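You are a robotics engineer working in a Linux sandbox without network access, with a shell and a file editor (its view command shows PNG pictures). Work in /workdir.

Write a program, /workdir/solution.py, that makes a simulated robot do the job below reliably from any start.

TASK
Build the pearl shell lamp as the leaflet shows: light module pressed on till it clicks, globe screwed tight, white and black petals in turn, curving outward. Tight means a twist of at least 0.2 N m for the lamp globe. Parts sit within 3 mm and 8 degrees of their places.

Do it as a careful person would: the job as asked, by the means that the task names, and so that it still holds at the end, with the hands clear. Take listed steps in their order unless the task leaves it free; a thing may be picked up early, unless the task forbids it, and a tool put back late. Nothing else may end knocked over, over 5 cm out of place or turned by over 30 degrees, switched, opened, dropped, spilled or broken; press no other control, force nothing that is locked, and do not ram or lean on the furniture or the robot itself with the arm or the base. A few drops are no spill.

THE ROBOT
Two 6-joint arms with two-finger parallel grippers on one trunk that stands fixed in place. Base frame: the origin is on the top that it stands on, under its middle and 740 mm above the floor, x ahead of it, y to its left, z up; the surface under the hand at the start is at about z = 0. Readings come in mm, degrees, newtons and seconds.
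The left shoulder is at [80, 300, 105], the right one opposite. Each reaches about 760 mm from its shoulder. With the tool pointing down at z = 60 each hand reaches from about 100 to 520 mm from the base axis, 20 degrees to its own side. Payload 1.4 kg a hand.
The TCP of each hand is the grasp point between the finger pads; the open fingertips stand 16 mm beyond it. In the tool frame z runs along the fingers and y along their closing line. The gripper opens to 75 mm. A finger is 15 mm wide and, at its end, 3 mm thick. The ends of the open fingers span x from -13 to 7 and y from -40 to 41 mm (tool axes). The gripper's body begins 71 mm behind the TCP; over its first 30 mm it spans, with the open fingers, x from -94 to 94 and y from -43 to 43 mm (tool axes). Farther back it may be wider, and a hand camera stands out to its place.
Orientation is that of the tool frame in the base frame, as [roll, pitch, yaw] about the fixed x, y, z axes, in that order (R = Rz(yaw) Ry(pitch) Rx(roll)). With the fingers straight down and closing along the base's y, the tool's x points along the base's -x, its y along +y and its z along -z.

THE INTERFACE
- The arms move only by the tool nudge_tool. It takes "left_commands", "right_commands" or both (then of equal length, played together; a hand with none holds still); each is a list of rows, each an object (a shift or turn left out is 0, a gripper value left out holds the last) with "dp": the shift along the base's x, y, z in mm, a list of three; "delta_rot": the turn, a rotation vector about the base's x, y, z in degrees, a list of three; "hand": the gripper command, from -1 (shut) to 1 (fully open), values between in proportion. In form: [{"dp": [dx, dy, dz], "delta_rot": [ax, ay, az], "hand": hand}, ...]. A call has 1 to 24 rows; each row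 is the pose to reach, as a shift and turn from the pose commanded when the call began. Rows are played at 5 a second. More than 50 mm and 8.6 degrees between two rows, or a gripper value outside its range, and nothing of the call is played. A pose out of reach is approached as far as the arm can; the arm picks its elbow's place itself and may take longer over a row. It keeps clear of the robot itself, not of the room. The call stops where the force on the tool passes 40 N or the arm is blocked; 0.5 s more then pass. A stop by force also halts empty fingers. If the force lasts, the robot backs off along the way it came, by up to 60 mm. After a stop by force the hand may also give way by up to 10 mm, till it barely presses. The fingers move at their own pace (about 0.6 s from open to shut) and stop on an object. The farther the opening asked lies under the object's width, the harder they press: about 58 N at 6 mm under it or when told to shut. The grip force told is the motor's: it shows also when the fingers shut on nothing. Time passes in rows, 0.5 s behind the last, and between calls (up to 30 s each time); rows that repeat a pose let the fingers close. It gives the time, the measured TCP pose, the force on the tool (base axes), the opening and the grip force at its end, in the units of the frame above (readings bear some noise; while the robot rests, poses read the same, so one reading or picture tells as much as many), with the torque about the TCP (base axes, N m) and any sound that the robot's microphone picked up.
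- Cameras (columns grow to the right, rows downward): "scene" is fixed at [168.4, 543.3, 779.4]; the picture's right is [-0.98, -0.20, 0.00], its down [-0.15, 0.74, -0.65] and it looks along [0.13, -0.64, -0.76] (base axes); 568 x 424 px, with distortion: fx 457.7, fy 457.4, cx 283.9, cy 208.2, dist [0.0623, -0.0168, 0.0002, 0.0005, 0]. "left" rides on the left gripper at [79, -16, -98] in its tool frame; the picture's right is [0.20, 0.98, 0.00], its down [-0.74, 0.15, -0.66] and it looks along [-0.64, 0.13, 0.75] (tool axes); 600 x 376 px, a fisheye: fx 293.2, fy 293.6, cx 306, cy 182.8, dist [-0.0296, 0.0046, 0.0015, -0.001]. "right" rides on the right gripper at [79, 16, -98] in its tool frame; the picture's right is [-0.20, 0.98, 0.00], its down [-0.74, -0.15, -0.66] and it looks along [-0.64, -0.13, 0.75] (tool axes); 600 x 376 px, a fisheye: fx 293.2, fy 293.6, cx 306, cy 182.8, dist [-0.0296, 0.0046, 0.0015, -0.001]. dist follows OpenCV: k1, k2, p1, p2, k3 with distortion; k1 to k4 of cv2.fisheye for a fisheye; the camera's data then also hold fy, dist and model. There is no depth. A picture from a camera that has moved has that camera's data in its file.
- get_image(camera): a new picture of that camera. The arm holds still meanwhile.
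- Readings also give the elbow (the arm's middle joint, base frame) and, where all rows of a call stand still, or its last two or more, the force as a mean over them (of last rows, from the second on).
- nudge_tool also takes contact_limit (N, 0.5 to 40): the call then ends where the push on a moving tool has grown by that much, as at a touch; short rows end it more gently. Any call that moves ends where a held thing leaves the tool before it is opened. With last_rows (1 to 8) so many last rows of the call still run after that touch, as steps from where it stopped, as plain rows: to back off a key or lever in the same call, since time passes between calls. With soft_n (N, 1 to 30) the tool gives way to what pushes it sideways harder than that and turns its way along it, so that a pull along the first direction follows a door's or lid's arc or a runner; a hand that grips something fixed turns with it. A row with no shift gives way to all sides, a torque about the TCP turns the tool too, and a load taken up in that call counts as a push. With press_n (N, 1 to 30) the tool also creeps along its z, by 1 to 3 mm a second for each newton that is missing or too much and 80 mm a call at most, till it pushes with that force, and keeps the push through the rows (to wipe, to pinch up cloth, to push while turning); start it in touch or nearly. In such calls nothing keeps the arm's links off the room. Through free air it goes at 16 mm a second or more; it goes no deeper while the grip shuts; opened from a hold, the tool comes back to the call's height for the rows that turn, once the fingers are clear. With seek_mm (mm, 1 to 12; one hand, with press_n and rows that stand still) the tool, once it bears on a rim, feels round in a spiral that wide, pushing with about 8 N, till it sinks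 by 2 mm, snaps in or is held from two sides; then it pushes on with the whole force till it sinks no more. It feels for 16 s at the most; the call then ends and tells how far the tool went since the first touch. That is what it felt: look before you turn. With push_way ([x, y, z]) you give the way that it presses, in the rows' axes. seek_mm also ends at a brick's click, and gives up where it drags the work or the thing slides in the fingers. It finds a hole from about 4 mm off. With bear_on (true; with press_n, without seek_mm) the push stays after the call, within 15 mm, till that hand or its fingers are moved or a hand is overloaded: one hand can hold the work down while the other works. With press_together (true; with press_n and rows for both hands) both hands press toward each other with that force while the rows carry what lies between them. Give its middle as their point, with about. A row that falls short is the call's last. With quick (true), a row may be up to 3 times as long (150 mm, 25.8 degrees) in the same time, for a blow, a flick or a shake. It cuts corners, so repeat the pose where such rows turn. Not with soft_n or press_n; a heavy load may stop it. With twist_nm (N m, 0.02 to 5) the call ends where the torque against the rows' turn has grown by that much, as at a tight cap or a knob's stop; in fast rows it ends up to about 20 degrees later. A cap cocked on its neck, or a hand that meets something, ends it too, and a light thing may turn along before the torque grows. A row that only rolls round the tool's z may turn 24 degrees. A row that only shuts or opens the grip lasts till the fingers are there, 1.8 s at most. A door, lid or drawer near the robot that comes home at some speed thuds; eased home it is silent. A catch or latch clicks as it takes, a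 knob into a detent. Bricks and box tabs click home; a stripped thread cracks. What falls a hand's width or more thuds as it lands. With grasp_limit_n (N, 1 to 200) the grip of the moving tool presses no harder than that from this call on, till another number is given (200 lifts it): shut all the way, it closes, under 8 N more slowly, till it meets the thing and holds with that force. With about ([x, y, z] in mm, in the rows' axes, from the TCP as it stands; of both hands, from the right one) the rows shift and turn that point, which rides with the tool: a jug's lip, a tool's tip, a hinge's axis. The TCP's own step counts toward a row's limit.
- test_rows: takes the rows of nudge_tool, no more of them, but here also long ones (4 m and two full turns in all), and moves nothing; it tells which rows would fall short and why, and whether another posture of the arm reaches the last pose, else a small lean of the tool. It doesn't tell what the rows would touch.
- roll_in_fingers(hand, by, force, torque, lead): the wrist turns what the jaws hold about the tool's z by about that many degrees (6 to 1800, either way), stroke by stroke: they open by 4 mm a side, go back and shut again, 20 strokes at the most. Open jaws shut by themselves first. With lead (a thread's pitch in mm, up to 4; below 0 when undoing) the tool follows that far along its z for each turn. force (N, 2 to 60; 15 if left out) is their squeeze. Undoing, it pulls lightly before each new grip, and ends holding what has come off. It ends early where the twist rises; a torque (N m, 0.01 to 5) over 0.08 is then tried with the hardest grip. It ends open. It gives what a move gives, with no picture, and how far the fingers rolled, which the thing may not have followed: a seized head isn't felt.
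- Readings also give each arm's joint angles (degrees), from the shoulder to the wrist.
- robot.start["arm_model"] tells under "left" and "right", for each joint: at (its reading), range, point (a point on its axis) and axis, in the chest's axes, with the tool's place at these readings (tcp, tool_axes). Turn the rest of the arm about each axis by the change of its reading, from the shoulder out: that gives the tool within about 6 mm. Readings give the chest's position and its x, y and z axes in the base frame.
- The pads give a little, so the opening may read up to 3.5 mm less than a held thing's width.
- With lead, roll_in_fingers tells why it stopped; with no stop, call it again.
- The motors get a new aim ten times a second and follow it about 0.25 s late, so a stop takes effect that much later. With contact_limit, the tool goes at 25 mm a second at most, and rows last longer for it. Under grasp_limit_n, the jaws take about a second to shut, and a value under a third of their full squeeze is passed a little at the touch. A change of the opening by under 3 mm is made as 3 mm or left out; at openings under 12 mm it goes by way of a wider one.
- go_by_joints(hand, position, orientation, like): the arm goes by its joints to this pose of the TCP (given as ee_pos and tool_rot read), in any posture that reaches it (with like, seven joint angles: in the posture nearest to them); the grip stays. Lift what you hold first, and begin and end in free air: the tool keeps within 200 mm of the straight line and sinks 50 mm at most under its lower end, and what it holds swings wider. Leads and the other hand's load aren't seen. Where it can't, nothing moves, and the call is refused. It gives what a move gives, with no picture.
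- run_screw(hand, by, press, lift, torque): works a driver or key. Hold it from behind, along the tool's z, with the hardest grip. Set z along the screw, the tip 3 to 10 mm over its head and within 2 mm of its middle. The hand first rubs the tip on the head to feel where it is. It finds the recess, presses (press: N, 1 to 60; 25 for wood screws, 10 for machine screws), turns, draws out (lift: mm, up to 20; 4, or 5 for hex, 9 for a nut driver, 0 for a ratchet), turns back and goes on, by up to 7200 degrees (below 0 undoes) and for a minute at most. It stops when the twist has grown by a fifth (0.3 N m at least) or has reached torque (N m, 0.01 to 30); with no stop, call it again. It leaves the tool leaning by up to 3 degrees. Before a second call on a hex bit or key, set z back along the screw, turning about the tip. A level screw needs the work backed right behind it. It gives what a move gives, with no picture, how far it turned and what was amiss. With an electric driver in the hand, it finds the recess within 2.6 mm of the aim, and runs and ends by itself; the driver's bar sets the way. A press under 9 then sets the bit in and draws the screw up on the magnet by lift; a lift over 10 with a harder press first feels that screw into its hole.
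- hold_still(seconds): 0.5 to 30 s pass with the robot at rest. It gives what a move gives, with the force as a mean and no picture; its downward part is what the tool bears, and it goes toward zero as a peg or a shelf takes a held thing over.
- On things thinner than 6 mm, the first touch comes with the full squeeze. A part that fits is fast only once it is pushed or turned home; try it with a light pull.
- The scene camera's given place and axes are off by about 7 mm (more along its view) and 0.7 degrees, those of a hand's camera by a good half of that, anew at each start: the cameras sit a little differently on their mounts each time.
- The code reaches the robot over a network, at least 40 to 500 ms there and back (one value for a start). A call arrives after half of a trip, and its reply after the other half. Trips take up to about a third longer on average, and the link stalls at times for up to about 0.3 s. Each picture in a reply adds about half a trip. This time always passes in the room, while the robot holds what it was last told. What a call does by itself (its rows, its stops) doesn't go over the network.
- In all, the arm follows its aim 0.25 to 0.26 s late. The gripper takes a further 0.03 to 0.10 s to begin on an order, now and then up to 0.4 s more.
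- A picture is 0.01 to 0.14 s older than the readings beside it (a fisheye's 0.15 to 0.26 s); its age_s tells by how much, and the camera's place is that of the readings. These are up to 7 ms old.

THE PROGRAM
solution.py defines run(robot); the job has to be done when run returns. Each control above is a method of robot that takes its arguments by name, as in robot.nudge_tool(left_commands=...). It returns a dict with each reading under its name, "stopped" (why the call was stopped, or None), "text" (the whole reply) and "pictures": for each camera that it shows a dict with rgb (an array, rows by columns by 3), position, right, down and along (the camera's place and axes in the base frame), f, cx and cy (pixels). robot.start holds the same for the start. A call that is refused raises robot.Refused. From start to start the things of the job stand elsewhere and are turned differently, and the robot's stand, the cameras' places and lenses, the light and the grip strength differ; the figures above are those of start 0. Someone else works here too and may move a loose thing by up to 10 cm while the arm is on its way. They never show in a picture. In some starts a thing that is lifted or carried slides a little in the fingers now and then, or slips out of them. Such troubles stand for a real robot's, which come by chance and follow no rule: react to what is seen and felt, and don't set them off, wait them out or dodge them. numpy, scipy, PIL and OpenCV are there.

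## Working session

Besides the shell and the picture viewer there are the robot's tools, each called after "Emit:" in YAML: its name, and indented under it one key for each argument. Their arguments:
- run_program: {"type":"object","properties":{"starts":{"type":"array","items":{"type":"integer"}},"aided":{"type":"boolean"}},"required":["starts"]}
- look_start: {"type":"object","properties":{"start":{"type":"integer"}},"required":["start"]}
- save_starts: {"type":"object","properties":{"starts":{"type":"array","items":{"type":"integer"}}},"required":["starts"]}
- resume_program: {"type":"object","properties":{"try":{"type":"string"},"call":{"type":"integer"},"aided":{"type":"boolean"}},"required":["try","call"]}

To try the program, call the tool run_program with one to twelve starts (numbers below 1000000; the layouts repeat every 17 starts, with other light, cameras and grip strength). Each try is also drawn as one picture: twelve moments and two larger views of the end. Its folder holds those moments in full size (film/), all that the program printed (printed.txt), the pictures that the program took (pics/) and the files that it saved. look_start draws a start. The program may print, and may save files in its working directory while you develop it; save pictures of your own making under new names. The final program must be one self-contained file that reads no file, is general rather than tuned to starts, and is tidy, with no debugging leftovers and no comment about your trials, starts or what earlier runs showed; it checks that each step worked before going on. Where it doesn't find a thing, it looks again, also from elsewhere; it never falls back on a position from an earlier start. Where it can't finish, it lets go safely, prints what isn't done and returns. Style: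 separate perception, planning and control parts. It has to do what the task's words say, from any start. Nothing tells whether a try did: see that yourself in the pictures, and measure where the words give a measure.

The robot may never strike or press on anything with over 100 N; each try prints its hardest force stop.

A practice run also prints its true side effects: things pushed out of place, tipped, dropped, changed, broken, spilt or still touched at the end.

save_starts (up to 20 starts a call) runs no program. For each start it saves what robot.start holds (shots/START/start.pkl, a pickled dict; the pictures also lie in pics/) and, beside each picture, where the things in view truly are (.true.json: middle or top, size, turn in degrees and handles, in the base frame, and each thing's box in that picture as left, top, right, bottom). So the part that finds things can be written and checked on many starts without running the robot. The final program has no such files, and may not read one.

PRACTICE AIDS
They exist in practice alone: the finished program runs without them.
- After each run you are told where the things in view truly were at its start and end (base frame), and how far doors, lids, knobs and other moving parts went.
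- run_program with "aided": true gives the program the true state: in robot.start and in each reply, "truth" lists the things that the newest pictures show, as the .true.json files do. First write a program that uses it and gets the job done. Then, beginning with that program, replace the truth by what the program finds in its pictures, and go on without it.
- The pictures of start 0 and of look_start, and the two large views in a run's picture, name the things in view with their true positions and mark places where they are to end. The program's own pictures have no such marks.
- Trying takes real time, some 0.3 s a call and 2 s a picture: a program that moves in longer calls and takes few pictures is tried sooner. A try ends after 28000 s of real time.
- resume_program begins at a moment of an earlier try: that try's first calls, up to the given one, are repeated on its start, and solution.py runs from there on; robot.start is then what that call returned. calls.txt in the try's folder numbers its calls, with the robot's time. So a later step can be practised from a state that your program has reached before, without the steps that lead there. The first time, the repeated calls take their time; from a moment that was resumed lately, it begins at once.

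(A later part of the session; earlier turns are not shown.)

```bash
cd /workdir; cat src/00* src/10_geometry.py src/15_shapes.py 2>/dev/null; cat build.sh
```

```text
"""Builds the pearl shell lamp: battery, light module, globe, white petals, black petals.

Lengths are in mm and angles in degrees. A pose is a 4 x 4 matrix in the base frame.
The file has five parts: geometry, perception, planning, control and the job itself.
"""
import heapq
import itertools
from collections import Counter
from dataclasses import dataclass, field
from functools import cached_property, lru_cache

import cv2
import numpy as np
from numpy.linalg import inv, norm
from scipy.linalg import block_diag
from scipy.optimize import least_squares, linear_sum_assignment
from scipy.spatial import cKDTree
from scipy.spatial.distance import cdist
from scipy.spatial.transform import Rotation

# ======================================================================================
# GEOMETRY: poses, the arms' kinematics and the shapes of the things
# ======================================================================================

UP = np.array([0.0, 0.0, 1.0])
SIDES = {"left": 1.0, "right": -1.0}


def shift(x=0.0, y=0.0, z=0.0):
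    """A translation; like turn, it takes arrays and then gives a stack of poses."""
    x, y, z = np.broadcast_arrays(x, y, z)
    pose = np.tile(np.eye(4), x.shape + (1, 1))
    pose[..., :3, 3] = np.stack([x, y, z], -1)
    return pose


def turn(axis, degrees):
    angle = np.radians(degrees)
    i, j = {"x": (1, 2), "y": (2, 0), "z": (0, 1)}[axis]
    pose = np.tile(np.eye(4), np.shape(angle) + (1, 1))
    pose[..., i, i] = pose[..., j, j] = np.cos(angle)
    pose[..., j, i] = np.sin(angle)
    pose[..., i, j] = -np.sin(angle)
    return pose


def make_pose(position, rotation):
    pose = shift(*np.moveaxis(np.asarray(position, float), -1, 0))
    pose[..., :3, :3] = rotation
    return pose


def screw(step):
    """The motion of a six-vector (a shift and a rotation vector), or a stack of them."""
    step = np.asarray(step, float)
    half = Rotation.from_rotvec(step[..., 3:] / 2, degrees=True).as_matrix()
    return make_pose((half @ step[..., :3, None])[..., 0], half @ half)


def unscrew(pose):
    rotation = Rotation.from_matrix(pose[..., :3, :3]).as_rotvec(degrees=True)
    back = Rotation.from_rotvec(-rotation / 2, degrees=True).as_matrix()
    return np.concatenate([(back @ pose[..., :3, 3:])[..., 0], rotation], -1)


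def difference(goal, start):
    """The shift and the turn, both along the base's axes, that take start to goal."""
    rotation = goal[..., :3, :3] @ np.swapaxes(start[..., :3, :3], -1, -2)
    return np.concatenate([goal[..., :3, 3] - start[..., :3, 3],
                           Rotation.from_matrix(rotation).as_rotvec(degrees=True)], -1)


def stepped(pose, step):
    """The reverse of difference."""
    return make_pose(pose[:3, 3] + step[..., :3], screw(step)[..., :3, :3] @ pose[:3, :3])


def apply(pose, points):
    return np.asarray(points, float) @ np.swapaxes(pose[..., :3, :3], -1, -2) + (
        pose[..., None, :3, 3] if pose.ndim > 2 else pose[:3, 3])


def unit(vectors):
    return vectors / np.maximum(norm(vectors, axis=-1, keepdims=True), 1e-9)


def heading(vector):
    return np.degrees(np.arctan2(vector[..., 1], vector[..., 0]))


def angle_between(a, b):
    return np.degrees(np.arccos(np.clip(np.sum(unit(a) * unit(b), -1), -1, 1)))


def wrapped(degrees, period=360.0):
    return (degrees + period / 2) % period - period / 2


JOINT_MIN = np.array([-148.0, -88, 2, -88, 2, -118])
JOINT_MAX = np.array([173.0, 118, 175, 88, 178, 118])
WRIST_TO_TOOL = shift(166.3, 0, -44) @ turn("y", 90)


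def link_poses(side, joints):
    """The frames of the shoulder, the elbow, the forearm's end, the wrist and the tool."""
    q = np.moveaxis(np.asarray(joints, float), -1, 0)
    shoulder = shift(60, 300 * side, 105) @ turn("z", -side * q[0]) @ shift(20) @ turn("y", q[1])
    elbow = shoulder @ shift(z=264) @ turn("y", q[2] - 90)
    forearm = elbow @ shift(245, 0, 60) @ turn("y", q[3])
    wrist = forearm @ shift(74) @ turn("z", side * (q[4] - 90))
    return shoulder, elbow, forearm, wrist, wrist @ turn("x", -side * q[5]) @ WRIST_TO_TOOL


def inverse_kinematics(side, tool):
    """The joint angles for tool poses; NaN where the arm is too short."""
    wrist = tool @ inv(WRIST_TO_TOOL)
    centre = wrist[..., :3, 3] - [60, 300 * side, 105]
    azimuth = heading(centre)
    local = turn("z", -azimuth) @ wrist
    swing = np.degrees(np.arcsin(np.clip(local[..., 1, 0], -1, 1)))
    pitch = (np.degrees(np.arctan2(-local[..., 2, 0], local[..., 0, 0])) + 90) % 360 - 90
    rest = turn("z", -swing) @ turn("y", -pitch) @ local
    roll = np.degrees(np.arctan2(rest[..., 2, 1], rest[..., 1, 1]))
    out = np.hypot(centre[..., 0], centre[..., 1]) - 20 - 74 * np.cos(np.radians(pitch))
    up = centre[..., 2] + 74 * np.sin(np.radians(pitch))
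    upper, lower = 264.0, np.hypot(245, 60)
    cosine = (out ** 2 + up ** 2 - upper ** 2 - lower ** 2) / (2 * upper * lower)
    bend = np.arccos(np.where(abs(cosine) <= 1, cosine, np.nan))
    lean = np.degrees(np.arctan2(out, up) - np.arctan2(lower * np.sin(bend), upper + lower * cosine))
    elbow = np.degrees(bend + np.arctan2(60, 245))
    return np.stack([-side * azimuth, lean, elbow, pitch - lean - elbow + 90, 90 + side * swing, -side * roll], -1)


def joint_margin(joints):
    """How far the joint that is nearest to its limit is from it."""
    return np.nan_to_num(np.minimum(joints - JOINT_MIN, JOINT_MAX - joints).min(-1), nan=-99.0)


def thinned(points, cell):
    return points[np.unique(np.round(points / cell), axis=0, return_index=True)[1]]


class Shape:
    """A closed surface lofted through rings of points, with a material for each band."""

    def __init__(self, rings, materials, spacing=3.0):
        rings = np.asarray(rings, float)
        caps = [np.broadcast_to(ring.mean(0), ring.shape)[None] for ring in (rings[0], rings[-1])]
        grid = np.concatenate([caps[0], rings, caps[1]])
        a, b = grid[:-1], np.roll(grid[:-1], -1, 1)
        d, c = grid[1:], np.roll(grid[1:], -1, 1)
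        bands, around = a.shape[:2]
        self.points = rings.reshape(-1, 3)
        self.middle = (self.points.min(0) + self.points.max(0)) / 2
        self.radius = norm(self.points - self.middle, axis=1).max()
        self.quads = np.stack([a, b, c, d], 2).reshape(-1, 4, 3)
        self.centres = self.quads.mean(1)
        self.normals = unit(np.cross(c - a, d - b)).reshape(-1, 3)
        self.materials = np.repeat(materials, around)
        face = np.arange(bands * around).reshape(bands, around)
        edges = [(a[1:-1], d[1:-1], face[1:-1], np.roll(face, 1, 1)[1:-1]), (a[1:], b[1:], face[1:], face[:-1])]
        start, end, one, other = (np.concatenate([e[k].reshape((-1,) + e[k].shape[2:]) for e in edges])
                                  for k in range(4))
        counts = np.maximum(np.round(norm(end - start, axis=1) / spacing), 1).astype(int)
        edge = np.repeat(np.arange(len(counts)), counts)
        along = np.concatenate([(np.arange(n) + 0.5) / n for n in counts])[:, None]
        self.edge_points = start[edge] + along * (end - start)[edge]
        self.edge_steps = (end - start)[edge] / counts[edge, None]
        self.edge_faces = np.stack([one[edge], other[edge]], 1)

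    @cached_property
    def skin(self):
        """Points all over the surface, about 3 mm apart."""
        points = []
        for a, b, c, d in self.quads:
            u, v = (np.linspace(0, 1, int(max(norm(p - q), norm(r - s)) / 2.5) + 2)
                    for p, q, r, s in ((a, b, c, d), (a, d, b, c)))
            u, v = (grid.reshape(-1, 1) for grid in np.meshgrid(u, v))
            points.append((a * (1 - u) + b * u) * (1 - v) + (d * (1 - u) + c * u) * v)
        return thinned(np.concatenate(points), 3.0)

    def facing(self, eye):
        return np.sum(self.normals * (eye - self.centres), 1) > 0

    def hides(self, eye, points):
        """Which points lie behind this shape when seen from the eye (all in its own frame)."""
        front = self.facing(eye)
        corners = self.quads[front] - eye
        rays = points - eye
        within = np.ones((len(points), len(corners)), bool)
        for k in range(4):
            within &= rays @ np.cross(corners[:, k], corners[:, (k + 1) % 4]).T <= 0
        depth = np.sum(self.normals[front] * (self.centres[front] - eye), 1)
        return (within & ((rays - 1.5 * unit(rays)) @ self.normals[front].T < depth)).any(1)

    def outline(self, eye):
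        """The visible points on the silhouette and on the borders between materials.

        Gives the points, the steps along the edge, the way out of the material, and the material.
        """
        faces = self.edge_faces
        front = self.facing(eye)[faces]
        border = front.all(1) & (self.materials[faces[:, 0]] != self.materials[faces[:, 1]])
        chosen = (front[:, 0] != front[:, 1]) | border
        faces, front, border = faces[chosen], front[chosen], border[chosen]
        first = np.where(border, self.materials[faces[:, 0]] < self.materials[faces[:, 1]], front[:, 0])
        inner, outer = np.where(first, faces.T, faces.T[::-1])
        points, steps = self.edge_points[chosen], self.edge_steps[chosen]
        away = np.where(border[:, None], self.centres[outer] - self.centres[inner],
                        self.normals[inner] + self.normals[outer])
        outward = unit(np.cross(steps, points - eye))
        outward *= np.sign(np.sum(outward * away, 1))[:, None]
        seen = ~self.hides(eye, points + 0.3 * outward) & (self.materials[inner] != TABLE)
        return points[seen], steps[seen], outward[seen], self.materials[inner][seen]


BRASS, BLUE, ORANGE, CREAM, WHITE, PEARL, TEAL, WOOD, DARK, TABLE = range(10)


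def turned_shape(profile, materials, around=32, spacing=3.0):
    """A body of revolution about z from (radius, height) pairs."""
    angles = np.arange(around) * 2 * np.pi / around
    return Shape([np.c_[r * np.cos(angles), r * np.sin(angles), np.full(around, z)] for r, z in profile],
                 materials, spacing)


def oblong(x0, x1, y0, y1, z):
    return [(x0, y0, z), (x1, y0, z), (x1, y1, z), (x0, y1, z)]



PETAL_SECTIONS = np.array([  # height above the tab's end, half width, offset toward the hollow side
    [16.2, 8.2, 0.1], [22.3, 11.0, 0.2], [28.3, 13.6, 0.4], [34.4, 15.9, 1.1], [40.4, 17.8, 2.1],
    [46.4, 19.2, 3.4], [52.6, 20.2, 5.0], [59.0, 20.8, 6.9], [65.3, 20.9, 9.3], [71.6, 20.3, 12.2],
    [77.9, 18.5, 15.4], [84.4, 15.7, 19.1], [90.3, 11.5, 23.3], [93.3, 8.7, 25.8], [95.7, 5.8, 27.6],
    [98.1, 1.6, 29.4]])
FINGER_SECTIONS = np.array([  # tool z; x of back and front; y of inner back, inner front, outer front, outer back
    [-65.0, -98.0, 6.5, 3.0, -1.0, 27.0, 14.0], [-40.0, -58.0, 6.2, 3.4, -0.8, 19.3, 10.0],
    [-10.7, -29.0, 5.7, 0.9, 1.1, 7.7, 6.0], [4.7, -17.3, 5.8, 0.6, -0.2, 5.1, 4.0],
    [16.0, -5.4, 5.7, 0.3, 0.3, 3.0, 3.0]])


def petal_shape(material):
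    """z runs from the end of the brass tab to the tip, y points to the hollow side."""
    def ring(z, half, y, edge, middle):
        return [(-half, y - edge, z), (0, y - middle, z), (half, y - edge, z),
                (half, y + edge, z), (0, y + middle, z), (-half, y + edge, z)]

    tab = [ring(z, 7.7, 0, 2.4, 2.4) for z in (0, 15.8)]
    blade = [ring(z, half, y, 0.3, min(1.7, half / 2)) for z, half, y in PETAL_SECTIONS]
    return Shape(tab + blade, [BRASS] * 2 + [material] * (len(blade) + 1))


def finger_shapes(gap):
    rings = np.array([[(back, a, z), (front, b, z), (front, c, z), (back, d, z)]
                      for z, back, front, a, b, c, d in FINGER_SECTIONS]) + [0, gap / 2, 0]
    return [Shape(r, [DARK] * 6) for r in (rings, rings[:, ::-1] * [1, -1, 1])]


BASE_TOP, SOCKET_TOP, SLOT_RING, TAB_DEPTH = 40.0, 62.0, 60.0, 14.0
SHAPES = {
    "base": turned_shape([(85.8, 0), (85.8, 18), (79.4, 18), (79.4, 39.4), (27, 40), (27, 43.5), (20.6, 43.5),
                          (20.6, 61)],
                         [DARK] * 3 + [ORANGE] * 2 + [BRASS] * 4, around=48, spacing=6.0),
    "battery": turned_shape([(13.6, 0), (13.6, 39)], [BLUE] * 3),
    "module": turned_shape([(18.5, 0), (18.5, 24)], [TABLE, TABLE, WHITE]),
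    "globe": turned_shape([(24.5, 0), (24.5, 14), (27.8, 20), (29.2, 26), (29.2, 54), (26, 62), (21.7, 70), (16, 75),
                           (1, 78)], [BRASS] * 2 + [CREAM] * 8),
    "white petal": petal_shape(PEARL),
    "black petal": petal_shape(TEAL),
    "rack": Shape([oblong(-110, 110, -20, 20, z) for z in (0, 18)], [WOOD] * 3, spacing=5.0),
}
#!/bin/bash
cat /workdir/src/*.py > /workdir/dev/lamp.py
```

```bash
cd /workdir; cat src/20_vision.py
```

```text
# ======================================================================================
# PERCEPTION: colours, outlines, the arms' true poses and where the things are
# ======================================================================================

SWATCHES = np.array([  # material; log brightness, red/green and blue/green beside the table's; their spreads
    (BRASS, 0.15, 0.120, -0.420, 0.20, 0.030, 0.090), (BRASS, -0.31, 0.195, -0.700, 0.30, 0.032, 0.140),
    (BRASS, -0.73, 0.273, -0.945, 0.20, 0.040, 0.140), (BRASS, -1.35, 0.520, -1.020, 0.24, 0.110, 0.230),
    (BLUE, -0.23, -0.177, 0.309, 0.30, 0.051, 0.060), (BLUE, -0.51, -0.343, 0.476, 0.32, 0.058, 0.050),
    (BLUE, -0.57, -0.519, 0.589, 0.30, 0.066, 0.040),
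    (ORANGE, 0.13, 0.151, -0.048, 0.17, 0.041, 0.048), (ORANGE, -0.10, 0.245, -0.187, 0.17, 0.025, 0.050),
    (ORANGE, -0.28, 0.305, -0.353, 0.20, 0.022, 0.065), (ORANGE, -0.45, 0.356, -0.546, 0.22, 0.024, 0.070),
    (CREAM, 0.34, 0.009, -0.090, 0.14, 0.011, 0.023), (CREAM, 0.08, 0.037, -0.138, 0.22, 0.015, 0.027),
    (WHITE, 0.43, -0.030, 0.040, 0.12, 0.012, 0.024), (WHITE, 0.40, -0.012, -0.010, 0.11, 0.014, 0.035),
    (PEARL, 0.53, -0.074, 0.103, 0.13, 0.020, 0.016), (PEARL, 0.27, -0.062, 0.066, 0.16, 0.028, 0.022),
    (PEARL, 0.00, -0.060, 0.065, 0.16, 0.022, 0.022),
    (TEAL, -0.42, -0.135, 0.116, 0.22, 0.041, 0.053), (TEAL, -0.88, -0.240, 0.110, 0.20, 0.046, 0.040),
    (TEAL, -0.95, -0.150, 0.190, 0.17, 0.044, 0.040), (TEAL, -1.05, -0.357, 0.048, 0.18, 0.079, 0.040),
    (WOOD, 0.19, 0.099, -0.231, 0.15, 0.012, 0.022), (WOOD, 0.07, 0.082, -0.189, 0.30, 0.012, 0.021),
    (WOOD, -0.39, 0.126, -0.281, 0.20, 0.016, 0.036),
    (DARK, -0.85, -0.044, 0.093, 0.25, 0.024, 0.032), (DARK, -1.20, -0.011, 0.052, 0.28, 0.032, 0.040),
    (TABLE, 0.00, 0.000, 0.000, 0.10, 0.010, 0.014), (TABLE, -0.25, 0.005, -0.008, 0.22, 0.016, 0.022)],
    np.float32)
STRANGE_COLOUR = 1.0  # the likelihood of a colour that belongs to no known material


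def beliefs(colours, favoured=None):
    """For each colour, the chance of each material; a favoured one gets the benefit of the doubt."""
    mean, weight = SWATCHES[:, 1:4], SWATCHES[:, 4:] ** -2
    flat = colours.reshape(-1, 3)
    distance = flat ** 2 @ weight.T - 2 * flat @ (mean * weight).T + np.sum(mean ** 2 * weight, 1)
    tail = 1 / (1 + distance / 12) ** 2
    member = (SWATCHES[:, :1] == np.arange(TABLE + 1)) * np.sqrt(weight.prod(1))[:, None].astype(np.float32)
    likelihood = (tail * tail * tail * tail @ member).reshape(colours.shape[:-1] + (-1,))
    if favoured is not None:
        likelihood *= 1 + 4 * (favoured[..., None] == np.arange(TABLE + 1))
    return likelihood / (likelihood.sum(-1, keepdims=True) + STRANGE_COLOUR)


def log_colours(rgb):
    red, green, blue = np.moveaxis(np.log(rgb.astype(np.float32) + 8), -1, 0)
    return np.stack([(red + green + blue) / 3, red - green, blue - green], -1)


def sample(image, pixels):
    pixels = pixels.astype(np.float32)
    return cv2.remap(image, pixels[..., 0], pixels[..., 1], cv2.INTER_LINEAR)


def picture_pose(picture):
    axes = np.array([picture["right"], picture["down"], picture["along"]]).T
    return make_pose(picture["position"], Rotation.from_matrix(axes).as_matrix())


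def read_pose(reply, side):
    rotation = Rotation.from_euler("xyz", reply[side + "_tool_rot"], degrees=True)
    return make_pose(reply[side + "_ee_pos"], rotation.as_matrix())


class Camera:
    """A hand's fisheye camera: its lens, and the table's colour as it shows it."""

    def __init__(self, picture):
        self.focal = np.array([picture["f"], picture["fy"]])
        self.centre = np.array([picture["cx"], picture["cy"]])
        self.bend = np.r_[np.asarray(picture["dist"])[::-1], 1]
        self.table_colour = np.array([4.68, 0.065, -0.09], np.float32)
        rows, columns = picture["rgb"].shape[:2]
        self.grid = self.rays(np.stack(np.meshgrid(np.arange(columns), np.arange(rows)), -1)).astype(np.float32)

    def project(self, points):
        radius = np.maximum(norm(points[..., :2], axis=-1, keepdims=True), 1e-9)
        angle = np.minimum(np.arctan2(radius, points[..., 2:]), 1.5)
        return self.centre + self.focal * points[..., :2] / radius * angle * np.polyval(self.bend, angle ** 2)

    def rays(self, pixels):
        flat = (pixels - self.centre) / self.focal
        angle = bent = np.maximum(norm(flat, axis=-1, keepdims=True), 1e-9)
        for _ in range(5):
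            angle = bent / np.polyval(self.bend, angle ** 2)
        return np.concatenate([flat / bent * np.sin(angle), np.cos(angle)], -1)


class ArmModel:
    """Where a hand and its camera truly are for given joint readings.

    The unknowns are six joint offsets, a shift of the arm, the sag of three joints and the camera's mount.
    """

    EXPECTED = np.r_[0, -0.1, -0.45, 0, 0, 0, 2.3, 0, 3.5, 0.85, 0.75, 0.1, 0, 0, 0, -0.3, 0.1, 0]
    SPREAD = np.r_[0.5, 0.4, 0.5, 2.5, 1.8, 3.5, 1.8, 1.5, 1.5, 0.25, 0.35, 0.3, 4, 4, 4, 0.3, 0.3, 0.3]
    MOUNT = np.array([78.5, -16.3, -97.7])

    def __init__(self, side, start):
        self.side, self.sign = side, SIDES[side]
        self.camera = Camera(start["pictures"][side])
        self.told_mount = inv(read_pose(start, side)) @ picture_pose(start["pictures"][side])
        self.start_joints = inverse_kinematics(self.sign, read_pose(start, side))
        self.values = self.EXPECTED.copy()

    @property
    def mount(self):
        return make_pose(self.MOUNT * [1, self.sign, 1], self.told_mount[:3, :3]) @ screw(self.values[12:])

    def errors(self, joints):
        """True joint angles minus their readings."""
        lean, forearm, hand = (np.radians(np.sum(joints[..., 1:k], -1)) for k in (2, 3, 4))
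        wrist = np.sin(hand)
        elbow = 0.7 * np.sin(forearm - 0.24) + 0.3 * wrist
        shoulder = 0.6 * (np.sin(lean) + elbow)
        sag = np.stack([shoulder, elbow, wrist], -1) * self.values[9:12]
        return self.values[:6] + np.concatenate([0 * sag[..., :1], sag, 0 * sag[..., :2]], -1)

    @property
    def origin(self):
        """The arm's shift; where the arm starts, its readings put the tool about right."""
        read, true = link_poses(self.sign, self.start_joints + [0 * self.values[:6], self.values[:6]])[-1][:, :3, 3]
        return shift(*(self.values[6:9] + read - true))

    def links(self, joints):
        origin = self.origin
        return [origin @ pose for pose in link_poses(self.sign, joints + self.errors(joints))]

    def tool(self, joints):
        return self.links(joints)[-1]

    def joints_for(self, tool):
        joints = inverse_kinematics(self.sign, inv(self.origin) @ tool)
        return joints - self.errors(joints - self.errors(joints))


class View:
    """One picture of a hand's camera."""

    def __init__(self, arm, picture, gap):
        self.arm, self.camera, self.gap = arm, arm.camera, gap
        self.rgb = cv2.GaussianBlur(np.ascontiguousarray(picture["rgb"]), (0, 0), 0.7)
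        self.joints = inverse_kinematics(arm.sign, picture_pose(picture) @ inv(arm.told_mount))
        self.free = (self.camera.grid[..., 2] > 0.56).astype(np.uint8) * 255
        self.free[290:] = 0

    @property
    def pose(self):
        return self.arm.tool(self.joints) @ self.arm.mount

    def mask_fingers(self):
        between = np.linspace(0, 1, 5)[:, None, None]
        cover = np.zeros_like(self.free)
        for finger in finger_shapes(self.gap):
            rings = apply(inv(self.arm.mount), finger.points).reshape(-1, 4, 3)
            for upper, lower in zip(rings, rings[1:]):
                pixels = self.camera.project(upper + between * (lower - upper)).reshape(-1, 2)
                cv2.fillConvexPoly(cover, cv2.convexHull(np.round(pixels).astype(np.int32)), 255)
        self.free[cv2.dilate(cover, np.ones((5, 5), np.uint8)) > 0] = 0

    def even_light(self):
        """Takes out shade and bright patches, going by the table around each place."""
        colours = self.colours(self.rgb[2::4, 2::4])
        table = (norm(colours[..., 1:], axis=2) < 0.035) & (abs(colours[..., 0] + 0.15) < 0.45)
        table = (table & (self.free[2::4, 2::4] > 0)).astype(np.float32)
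        shade = cv2.GaussianBlur(table * colours[..., 0], (0, 0), 7) / (cv2.GaussianBlur(table, (0, 0), 7) + 0.05)
        gain = np.exp(-cv2.resize(shade, self.rgb.shape[1::-1]))[..., None]
        self.rgb = np.clip((self.rgb + np.float32(8)) * gain - 7.5, 0, 255).astype(np.uint8)

    def colours(self, rgb):
        return log_colours(rgb) - self.camera.table_colour

    def on_plane(self, rays, height):
        """Where rays of this camera meet a level plane; far away for those that don't."""
        pose = self.pose
        rays = rays @ pose[:3, :3].T
        return pose[:3, 3] + rays * (height - pose[2, 3]) / np.minimum(rays[..., 2:], -1e-3)

    def shows(self, points):
        """Which of these points, given in the camera's frame, are in the picture and clear of the hand."""
        return sample(self.free, self.camera.project(points)[None])[0] == 255

    @cached_property
    def slots(self):
        """The rays to dark marks on an orange ground."""
        red = self.rgb[..., 0].astype(np.float32)
        ground = cv2.morphologyEx(red, cv2.MORPH_CLOSE, np.ones((19, 19), np.uint8))
        count, labels, boxes, _ = cv2.connectedComponentsWithStats((red < 0.6 * ground).astype(np.uint8))
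        marks = []
        for label, (left, top, width, height, area) in enumerate(boxes):
            window = np.s_[top - 4:top + height + 4, left - 4:left + width + 4]
            if not 8 <= area <= 900 or min(left, top) < 4 or self.free[window].min() == 0:
                continue
            near, gap, far = (cv2.dilate((labels[window] == label).astype(np.uint8), np.ones((k, k), np.uint8)) > 0
                              for k in (3, 5, 7))
            around = self.colours(self.rgb[window][far & ~gap])
            if np.mean(beliefs(around)[:, ORANGE] > 0.3) < 0.75:
                continue
            light, dark = np.median(red[window][far & ~gap]), np.percentile(red[window][labels[window] == label], 40)
            weight = np.clip(((light - red[window]) / max(light - dark, 1) - 0.2) / 0.6, 0, 1) * near
            rows, columns = np.indices(weight.shape)
            marks.append(np.array([np.sum(weight * columns), np.sum(weight * rows)]) / weight.sum()
                         + [left - 4, top - 4])
        return self.camera.rays(np.reshape(marks, (-1, 2)))


def learn_table_colour(views):
    """Sets the colour that a camera's pictures are compared with."""
    colours = []
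    for view in views:
        x, y, _ = np.moveaxis(view.on_plane(view.camera.grid[::4, ::4], 0), -1, 0)
        table = (view.free[::4, ::4] > 0) & (x > 80) & (x < 470) & (abs(y) < 500)
        colours.append(log_colours(view.rgb[::4, ::4][table]))
    colours, camera = np.concatenate(colours), views[0].camera
    for width in (0.2, 0.07):
        alike = norm((colours - camera.table_colour) * [0.2, 1, 1], axis=1) < width
        if alike.any():
            camera.table_colour = np.median(colours[alike], 0)


# ---- fitting a shape's outline in one picture ----

def covariance(spreads, frame):
    """The covariance of a thing's pose, from spreads along and about the axes of a frame within the thing."""
    rotation = frame[:3, :3]
    lever = np.cross(frame[:3, 3], rotation.T).T * np.pi / 180
    carry = np.block([[rotation, lever], [np.zeros((3, 3)), rotation]]) * spreads
    return carry @ carry.T


def find_edges(view, pixels, normals, materials, reach):
    """How far along each normal its material ends, and how clear that is (0 to 1)."""
    offsets = np.arange(-np.ceil(reach) - 3.5, np.ceil(reach) + 3.6, 0.5)
    track = pixels[:, None] + offsets[:, None] * normals[:, None]
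    colours = view.colours(sample(view.rgb, track))
    belief = np.take_along_axis(beliefs(colours, materials[:, None]), materials[:, None, None], 2)[..., 0]
    total = np.cumsum(np.pad(belief, ((0, 0), (1, 0))), 1)
    mean = (total[:, 5:] - total[:, :-5]) / 5
    drop = np.maximum(mean[:, :-8] - mean[:, 8:], 0)
    change = (colours[:, 8:-4] - colours[:, 4:-8]) * [1, 2, 2]
    contrast = norm(change * np.exp(colours[:, 6:-6, :1]), axis=2)
    free = cv2.erode(sample(view.free, track), np.ones((1, 7), np.uint8))[:, 6:-6] == 255
    offsets = offsets[6:-6]
    best = 1 + np.argmax((drop * np.sqrt(contrast) * free * np.exp(-0.5 * (offsets / reach) ** 2))[:, 1:-1], 1)
    rows = np.arange(len(best))
    before, peak, after = (np.sqrt(drop[rows, best + k]) * contrast[rows, best + k] for k in (-1, 0, 1))
    fine = np.clip(0.25 * (before - after) / np.minimum(before - 2 * peak + after, -1e-6), -0.4, 0.4)
    return offsets[best] + fine, np.clip(2.5 * drop[rows, best] - 0.4, 0, 1) * free[rows, best]


@dataclass(eq=False)
class Sighting:
    """What one picture tells of a thing's pose in the camera's frame."""

    arm: ArmModel
    joints: np.ndarray
    pose: np.ndarray
    weights: np.ndarray = field(default_factory=lambda: np.zeros((6, 6)))
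    offset: np.ndarray = field(default_factory=lambda: np.zeros(6))
    seen: float = 0.0  # the share of the outline that is in view
    match: float = 0.0  # the share of that which was found
    slots: int = 0

    @property
    def good(self):
        return self.seen > 0.3 and self.match > 0.5 or self.slots >= 3


def outline_terms(view, shape, pose, reach, others):
    """Points of the outline, the ways out of it, how far out the edges were found, and how clearly."""
    points, steps, outward, materials = shape.outline(inv(pose)[:3, 3])
    if len(points) < 8:
        return None
    visible = view.shows(apply(pose, points))
    for other, other_pose in others:
        visible &= ~other.hides(inv(other_pose)[:3, 3], apply(inv(other_pose) @ pose, points))
    if visible.sum() < 8:
        return None
    points, steps, outward, materials = points[visible], steps[visible], outward[visible], materials[visible]
    placed = apply(pose, points)
    pixels = view.camera.project(placed)
    normals = unit(view.camera.project(apply(pose, points + 0.1 * outward)) - pixels)
    offsets, clarity = find_edges(view, pixels, normals, materials, reach)
    found = view.camera.rays(pixels + offsets[:, None] * normals) @ pose[:3, :3]
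    misses = view.camera.focal[0] * np.sum(outward * (found - unit(placed) @ pose[:3, :3]), 1)
    lengths = norm(view.camera.project(apply(pose, points + steps)) - pixels, axis=1)
    return points, outward, misses, clarity, np.minimum(lengths / 5, 1), visible.mean()


def slot_terms(view, pose, reach):
    """The same for the middles of the base's slots, with two ways for each."""
    points = apply(turn("z", np.arange(6) * 60.0), [[SLOT_RING, 0, BASE_TOP]])[:, 0]
    rays, found = unit(points - inv(pose)[:3, 3]), view.slots @ pose[:3, :3]
    terms = []
    for point, ray in zip(points, rays):
        misses = view.camera.focal[0] * (found - ray)
        if len(found) and norm(misses, axis=1).min() < reach:
            across = unit(np.cross(ray, UP))
            terms += [np.r_[point, way, way @ misses[norm(misses, axis=1).argmin()]]
                      for way in (across, np.cross(ray, across))]
    terms = np.reshape(terms, (-1, 7))
    return terms[:, :3], terms[:, 3:6], terms[:, 6]


def sight(view, shape, expected, doubt, others=(), wobble=(0.4, 0.12)):
    """Fits a shape near its expected pose in the camera's frame; doubt is that pose's covariance."""
    sighting = Sighting(view.arm, view.joints, expected)
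    focal, eye = view.camera.focal[0], inv(expected)
    moves = np.c_[np.tile(np.eye(3), (2, 1)), np.cross(shape.points[[0, -1], None], np.eye(3)).reshape(6, 3) / 57.3]
    spread = np.sqrt(np.max(np.sum(moves @ doubt * moves, 1)))
    reach = np.clip(1.5 * spread * focal / norm(shape.middle - eye[:3, 3]), 3, 16)
    prior = inv(doubt)
    for reach in [r for r in reach * 0.65 ** np.arange(5) if r > 2.8] + [2.5, 2.5]:
        pose = sighting.pose
        terms = outline_terms(view, shape, pose, reach, others)
        if terms is None:
            return Sighting(view.arm, view.joints, expected)
        points, ways, misses, clarity, share, sighting.seen = terms
        sighting.match = np.average((clarity > 0.3) & (abs(misses) < 1.5), weights=share + 1e-6)
        weights, swell = clarity * share / 0.7 ** 2, np.ones(len(points))
        if shape is SHAPES["base"]:
            more = slot_terms(view, pose, reach + 1.5)
            points, ways, misses = (np.concatenate(pair) for pair in zip((points, ways, misses), more))
            weights, swell = np.r_[weights / 6, np.full(len(more[0]), 25.0)], np.r_[swell, 0 * more[2]]
            sighting.slots = len(more[0]) // 2
        scale = focal / norm(apply(pose, points), axis=1)[:, None]
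        slopes = np.c_[ways * scale, np.cross(points, ways) * scale * np.pi / 180, swell]
        pull = np.r_[prior @ unscrew(inv(pose) @ expected), 0]
        stiffness = block_diag(prior, 1 / 0.45 ** 2)
        step = np.zeros(7)
        for width in (reach, reach / 2, reach / 3):
            weighted = slopes.T * weights / (1 + ((misses - slopes @ step) / width) ** 2) ** 2
            step = np.linalg.solve(weighted @ slopes + stiffness, weighted @ misses + pull)
        sighting.pose = pose @ screw(step[:6])
    information, slope = weighted @ slopes, weighted @ (misses - slopes[:, :6] @ step[:6])
    share = information[:6, 6] / (information[6, 6] + stiffness[6, 6])
    information, slope = information[:6, :6] - np.outer(share, information[6, :6]), slope[:6] - share * slope[6]
    blur = inv(np.eye(6) + information @ covariance(np.repeat(wobble, 3), eye))
    values, axes = np.linalg.eigh((blur @ information + (blur @ information).T) / 2)
    roots = np.sqrt(np.maximum(values, 1e-6))
    sighting.weights, sighting.offset = (axes * roots).T, axes.T @ blur @ slope / roots * (values > 1e-6)
    return sighting
```

```bash
cd /workdir; cat src/25_world.py
```

```text
# ---- the things on the table ----

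WANTED = {"base": 1, "rack": 2, "globe": 1, "battery": 1, "module": 1, "white petal": 3, "black petal": 3}
BLOBS = {  # material, the height at which it shows, and the least and the most area there
    "rack": (WOOD, 15, 2500, 25000), "globe": (CREAM, 29, 1300, 12000), "battery": (BLUE, 22, 350, 5000),
    "module": (WHITE, 24, 300, 2500), "white petal": (PEARL, 10, 600, 9000), "black petal": (TEAL, 10, 500, 9000)}
PETAL_RESTS = [  # hollow side up, hollow side down, and leaning on something with the tip or the tab
    shift(z=14) @ turn("x", 109), shift(z=2.5) @ turn("x", 74) @ turn("z", 180),
    shift(z=2.5) @ turn("x", 90), shift(z=22) @ turn("x", 119), shift(z=2.5) @ turn("x", 62) @ turn("z", 180)]


def is_petal(kind):
    return kind.endswith("petal")


def in_work_area(points):
    x, y = points[..., 0], points[..., 1]
    return (x > 0) & (x < 640) & (abs(y) < 700)


@dataclass(eq=False)
class Thing:
    kind: str
    pose: np.ndarray
    sightings: list = field(default_factory=list)
    seat: np.ndarray = None  # once it is part of the lamp, its pose in the frame of the lamp's base

    def __post_init__(self):
        self.rest = self.pose

    @property
    def shape(self):
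        return SHAPES[self.kind]

    @property
    def middle(self):
        return apply(self.pose, self.shape.middle)

    @property
    def evidence(self):
        """How strongly the pictures speak for this thing; one in which it is missing speaks against it."""
        return sum(s.seen * (s.match - 0.5) * 2 for s in self.sightings)

    def doubt(self, sideways, heading_spread, height=0.0, tilt=0.0, pivot=None):
        """The covariance of the pose of this thing, given in level axes about its middle."""
        turns = heading_spread if self.kind not in ("battery", "module") else 0.1
        spreads = [sideways, sideways, max(height, 0.1), max(tilt, 0.1), max(tilt, 0.1), turns]
        return covariance(spreads, inv(self.pose) @ shift(*(self.middle if pivot is None else pivot)))

    def resting(self):
        """The pose in which the thing would rest, and the inverse covariance of its own about that.

        A petal may lean on something at any angle, but mostly touches the table somewhere.
        """
        if not is_petal(self.kind):
            return self.rest, inv(self.doubt(100, 60, 0.2, 0.1))
        points = apply(self.pose, self.shape.points)
        lowest = points[points[:, 2].argmin()]
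        if lowest[2] > 6:
            return self.rest, inv(self.doubt(100, 60, 8, 15))
        return shift(z=-lowest[2]) @ self.pose, inv(self.doubt(100, 60, 0.7, 8, lowest))

    def settle(self):
        """Moves the pose to where the sightings agree best."""
        sightings = [s for s in self.sightings if s.good]
        places = [s.arm.tool(s.joints) @ s.arm.mount @ s.pose for s in sightings]
        for width in (1e3, 8, 4, 4) if sightings else ():
            rest, information = self.resting()
            slope = information @ unscrew(inv(self.pose) @ rest)
            for sighting, error in zip(sightings, unscrew(inv(places) @ self.pose)):
                miss = sighting.offset - sighting.weights @ error
                weighted = sighting.weights.T / (1 + miss @ miss / width ** 2)
                information, slope = information + weighted @ sighting.weights, slope + weighted @ miss
            self.pose = self.pose @ screw(np.linalg.solve(information, slope))


@dataclass(eq=False)
class Load:
    """A part in a hand: the fingers' gap on it, its pose in the tool's frame, and that pose's covariance."""

    kind: str
    width: float
    pose: np.ndarray
    doubt: np.ndarray = field(default_factory=lambda: np.zeros((6, 6)))

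    def slack(self, size):
        """The covariance of a slide and a swing between the pads."""
        return covariance(size * np.array([1, 0.2, 1, 0.4, 1.5, 0.4]), inv(self.pose) @ shift(z=8))

    def refine(self, view, camera, others=(), wobble=(0.3, 0.1)):
        """Corrects the pose by a picture taken from this pose in the tool's frame; tells whether the part was seen."""
        search = self.doubt + self.slack(1.5) + covariance(np.repeat(wobble, 3), inv(self.pose) @ camera)
        fits = []
        for swing, drop in ((0, 0), (10, 0), (-10, 0), (0, 6), (22, 0), (-22, 0), (38, 0), (-38, 0)):
            guess = inv(camera) @ shift(z=8 + drop) @ turn("y", swing) @ shift(z=-8) @ self.pose
            fits.append(sight(view, SHAPES[self.kind], guess, search, others, wobble))
            if fits[0].match > 0.8:
                break
        fit = max(fits, key=lambda fit: fit.match * (fit.seen > 0.15) + 0.1 * (fit is fits[0]))
        if fit.match < 0.5 or fit.seen < 0.15:
            return False
        miss = fit.offset - fit.weights @ unscrew(inv(camera @ fit.pose) @ self.pose)
        for size in (0.3, 1.5, 8):
            doubt = self.doubt + self.slack(size)
            spread = inv(fit.weights @ doubt @ fit.weights.T + np.eye(6))
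            if miss @ spread @ miss < 20:
                break
        gain = doubt @ fit.weights.T @ spread
        self.pose, self.doubt = self.pose @ screw(gain @ miss), doubt - gain @ fit.weights @ doubt
        return True


class Fingers:
    """The ends of both fingers, as one shape in the tool's frame."""

    def __init__(self, gap):
        self.shapes = finger_shapes(gap)
        self.points, self.middle = self.shapes[0].points[4:], np.zeros(3)

    def outline(self, eye):
        points, *rest = map(np.concatenate, zip(*(shape.outline(eye) for shape in self.shapes)))
        return [values[points[:, 2] > -36] for values in (points, *rest)]


def hexagon_pose(view):
    """The base's pose from its ring of slots in one picture, or None."""
    marks = view.on_plane(view.slots, BASE_TOP)
    marks = marks[in_work_area(marks)]
    ring = apply(turn("z", np.arange(6) * 60.0), [[SLOT_RING, 0, BASE_TOP]])[:, 0]
    best, fewest = None, 2
    for one, other in itertools.permutations(marks, 2):
        if abs(norm(other - one) - SLOT_RING) < 12:
            pose = shift(*(one + other) / 2) @ turn("z", heading(other - one) - 120) @ shift(*-(ring[0] + ring[1]) / 2)
            misses = norm(apply(pose, ring)[:, None] - marks, axis=2).min(1)
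            count = np.sum(np.maximum(1 - (misses / 20) ** 2, 0))
            if count > fewest + 0.3:
                best, fewest = pose, count - 0.3
    return best


def blob_guesses(view, kind, chances):
    """For each patch of a thing's colour in a picture, the poses in which the thing might lie there."""
    material, height, least, most = BLOBS[kind]
    chance = chances[..., material] + {PEARL: chances[..., WHITE], WHITE: chances[..., BRASS]}.get(material, 0)
    mask = ((cv2.blur(chance, (3, 3)) > 0.5) & (view.free > 0)).astype(np.uint8)
    count, labels, boxes, _ = cv2.connectedComponentsWithStats(cv2.morphologyEx(mask, cv2.MORPH_OPEN, np.ones((3, 3))))
    eye = view.pose[:3, 3]
    for label in np.flatnonzero((boxes[:, 4] > 60) & (boxes[:, 4] < 40000) & (np.arange(count) > 0)):
        points = view.on_plane(view.camera.grid[labels == label], height)
        areas = norm(points - eye, axis=1) ** 3 / (eye[2] - height) / view.camera.focal.prod()
        centre = np.average(points, 0, areas)
        if not (least < areas.sum() < most and in_work_area(centre)) or norm(centre - eye) > 3 * eye[2]:
            continue
        if material == WHITE and chances[labels == label][:, WHITE].mean() < 0.3:
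            continue
        along = np.linalg.eigh(np.cov(points[:, :2].T, aweights=areas))[1][:, 1]
        frame = shift(*centre[:2]) @ turn("z", heading(along))
        low, high = np.percentile(apply(inv(frame), points)[:, 0], [0.5, 99.5])
        if kind == "rack":
            poses = [frame @ shift(x) for x in (low + 110, high - 110)]
        elif kind == "globe":
            poses = [frame @ turn("z", a) @ shift(-44, 0, 29) @ turn("y", 90) for a in range(0, 360, 30)]
        elif is_petal(kind):
            poses = [frame @ turn("z", a) @ shift(0, 56) @ rest for a in (90, -90) for rest in PETAL_RESTS]
        else:
            poses = [frame]
        yield areas.sum() / norm(centre - eye), centre, poses


class World:
    """The arms' calibration and the things that have been found."""

    def __init__(self, start):
        self.arms = {side: ArmModel(side, start) for side in SIDES}
        self.things = []
        self.loads = dict.fromkeys(SIDES)
        self.mounts = []

    def all(self, kind):
        return [thing for thing in self.things if thing.kind == kind]

    def loose(self, kind):
        return [thing for thing in self.all(kind) if thing.seat is None]

    @property
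    def base(self):
        return self.all("base")[0]

    def move_lamp(self, pose):
        self.base.pose = pose
        for thing in self.things:
            if thing.seat is not None:
                thing.pose = pose @ thing.seat

    @property
    def free_ahead(self):
        """Up to where the table is free of the leaflet: at least as far as the parts lie."""
        return max([LEAFLET_FOOT] + [apply(t.pose, t.shape.points)[:, 0].max() + 15 for t in self.things])

    def missing(self):
        kinds = [thing.kind for thing in [*self.things, *self.loads.values()] if thing]
        return [kind for kind, count in WANTED.items() if kinds.count(kind) < count]

    def sight(self, view, thing, doubt, **options):
        """Fits a thing in a picture, minding what stands before it."""
        camera = inv(view.pose)
        middle = apply(camera, thing.middle)
        load = self.loads[view.arm.side]
        others = [(SHAPES[load.kind], inv(view.arm.mount) @ load.pose)] if load else []
        for other in self.things:
            place = apply(camera, other.middle)
            apart = np.radians(angle_between(place, middle))
            if other is not thing and apart < other.shape.radius / norm(place) + thing.shape.radius / norm(middle):
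                others.append((other.shape, camera @ other.pose))
        return sight(view, thing.shape, camera @ thing.pose, doubt, others, **options)

    def locate(self, thing, views, slack, wobble=(0.4, 0.12), most=99):
        """Fits a thing in the nearest pictures that show it, and sets its pose from them."""
        ranked = []
        for view in views:
            pose = view.pose
            shown = view.shows(apply(inv(pose) @ thing.pose, thing.shape.points[::3])).mean()
            if shown > 0.3 and norm(thing.middle - pose[:3, 3]) < min(700, 3.5 * pose[2, 3]):
                ranked.append((norm(thing.middle - pose[:3, 3]) / shown, len(ranked), view))
        tilt = 1.5 * slack if is_petal(thing.kind) else 0.2 * slack
        doubt = thing.doubt(slack, 1.5 * slack if thing.kind != "rack" else 0.6 * slack, 0.5 * slack, tilt)
        thing.sightings = [self.sight(view, thing, doubt, wobble=wobble) for *_, view in sorted(ranked)[:most]]
        thing.settle()

    def find_mount(self, views):
        """Finds where a camera sits from the outline of the fingers before it."""
        arm = views[0].arm
        for spreads in ([4, 0.5], [1.5, 0.4]):
            doubt = covariance(np.repeat(spreads, 3), arm.mount)
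            found = [sight(view, Fingers(view.gap), inv(arm.mount), doubt, wobble=(0.3, 0.05)) for view in views]
            self.mounts = [s for s in self.mounts if s.arm is not arm] + [s for s in found if s.good]
            self.calibrate()

    def calibrate(self):
        """Adjusts both arms' models and the things' poses together, so that all sightings agree."""
        things = [thing for thing in self.things if any(s.good for s in thing.sightings)]
        arms, size = list(self.arms.values()), len(ArmModel.SPREAD)
        pairs = [(k, s) for k, thing in enumerate(things) for s in thing.sightings if s.good]
        owners, sightings = zip(*pairs + [(-1, s) for s in self.mounts]) if pairs or self.mounts else ((), ())
        if not sightings:
            return
        owners, joints = np.array(owners), np.array([s.joints for s in sightings])
        undo, weights = inv([s.pose for s in sightings]), np.array([s.weights for s in sightings])
        offsets, first = np.array([s.offset for s in sightings]), np.array([s.arm is arms[0] for s in sightings])
        starts = np.array([thing.pose for thing in things] + [np.eye(4)])
        rests, holds = zip(*[thing.resting() for thing in things], (np.eye(4), np.eye(6)))
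        rests, holds = inv(rests), np.linalg.cholesky(holds).swapaxes(1, 2)

        def misfit(values):
            poses = starts @ screw(values[2 * size:].reshape(-1, 6))
            relative = np.zeros((len(sightings), 4, 4))
            for arm, own, chosen in zip(arms, values[:2 * size].reshape(2, size), (first, ~first)):
                arm.values = own
                in_tool = inv(arm.tool(joints[chosen])) @ poses[owners[chosen]]
                in_tool[owners[chosen] < 0] = np.eye(4)
                relative[chosen] = inv(arm.mount) @ in_tool
            misses = (weights @ unscrew(undo @ relative)[..., None])[..., 0] - offsets
            misses /= (1 + np.sum(misses ** 2, 1, keepdims=True) / 16) ** 0.35
            priors = [(arm.values - arm.EXPECTED) / arm.SPREAD for arm in arms]
            return np.concatenate([misses.ravel(), (holds @ unscrew(rests @ poses)[..., None]).ravel(), *priors])

        values = np.concatenate([arm.values for arm in arms] + [np.zeros(6 * len(starts))])
        values = least_squares(misfit, values, x_scale="jac", ftol=1e-3, max_nfev=15).x
        misfit(values)
        for thing, step in zip(things, values[2 * size:].reshape(-1, 6)):
            thing.pose = thing.pose @ screw(step)

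    def find_base(self, views):
        """Finds the base by its slots, even while the arms are not yet calibrated."""
        found = []
        for view in views:
            pose = hexagon_pose(view)
            if pose is not None:
                guess = Thing("base", pose)
                fit = sight(view, guess.shape, inv(view.pose) @ pose, guess.doubt(8, 4, 15, 4))
                if fit.slots >= 3 and fit.match > 0.5:
                    found.append((fit.slots + fit.match, view.pose @ fit.pose, view))
        if found:
            best = max(found, key=lambda find: find[0])[1]
            base = Thing("base", shift(*best[:2, 3]) @ turn("z", heading(best[:, 0])))
            self.things.append(base)
            for _, pose, view in found:
                pose = pose @ turn("z", 60 * round(wrapped(heading(best[:, 0]) - heading(pose[:, 0])) / 60))
                base.sightings.append(sight(view, base.shape, inv(view.pose) @ pose, base.doubt(2, 1, 2, 1)))

    def find(self, kinds, views, wobble=(0.4, 0.12)):
        """Looks for the missing things of these kinds; a find has to fit in the pictures that show its place."""
        patches = {kind: [] for kind in kinds}
        for view in views:
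            chances = beliefs(view.colours(view.rgb))
            for kind in kinds:
                patches[kind] += [(*guess, view) for guess in blob_guesses(view, kind, chances)]
        for kind in kinds:
            found = []
            for _, centre, poses, view in sorted(patches[kind], key=lambda patch: -patch[0]):
                sure = self.all(kind) + [thing for thing in found if thing.evidence > 1.5]
                if not any(self.covers(thing, centre) for thing in sure):
                    found += self.best_guess(kind, poses, view, views, wobble)
            for thing in sorted(found, key=lambda thing: -thing.evidence):
                if kind in self.missing() and not any(self.same(thing, other) for other in self.things):
                    self.things.append(thing)

    @staticmethod
    def covers(thing, point):
        along = apply(inv(thing.pose), point)
        return abs(along[0]) < 110 and abs(along[1]) < 25 if thing.kind == "rack" else (
            norm((point - thing.middle)[:2]) < 22)

    @staticmethod
    def same(thing, other):
        return norm(thing.middle - other.middle) < 18 or thing.kind == other.kind == "rack" and (
            World.covers(thing, other.middle))

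    def best_guess(self, kind, poses, view, views, wobble):
        guesses = [Thing(kind, pose) for pose in poses]
        guesses.sort(key=lambda guess: -likeness(view, guess))
        for guess in guesses[:4]:
            self.locate(guess, [view], 6, wobble)
        guesses = [guess for guess in guesses[:4] if guess.evidence > 0]
        for guess in guesses:
            for slack in (6, 3):
                self.locate(guess, views, slack, wobble, most=4)
        return sorted((guess for guess in guesses if guess.evidence > 0.4), key=lambda guess: -guess.evidence)[:1]


def likeness(view, thing):
    """How well the colours in a picture suit a thing in its present pose, each material counting alike."""
    pose, shape = inv(view.pose) @ thing.pose, thing.shape
    faces = shape.facing(inv(pose)[:3, 3]) & (shape.materials != TABLE)
    materials = shape.materials[faces]
    colours = view.colours(sample(view.rgb, view.camera.project(apply(pose, shape.centres[faces]))[None])[0])
    chances = beliefs(colours, materials)[np.arange(len(materials)), materials]
    return sum(chances[materials == material].mean() for material in set(materials))
```

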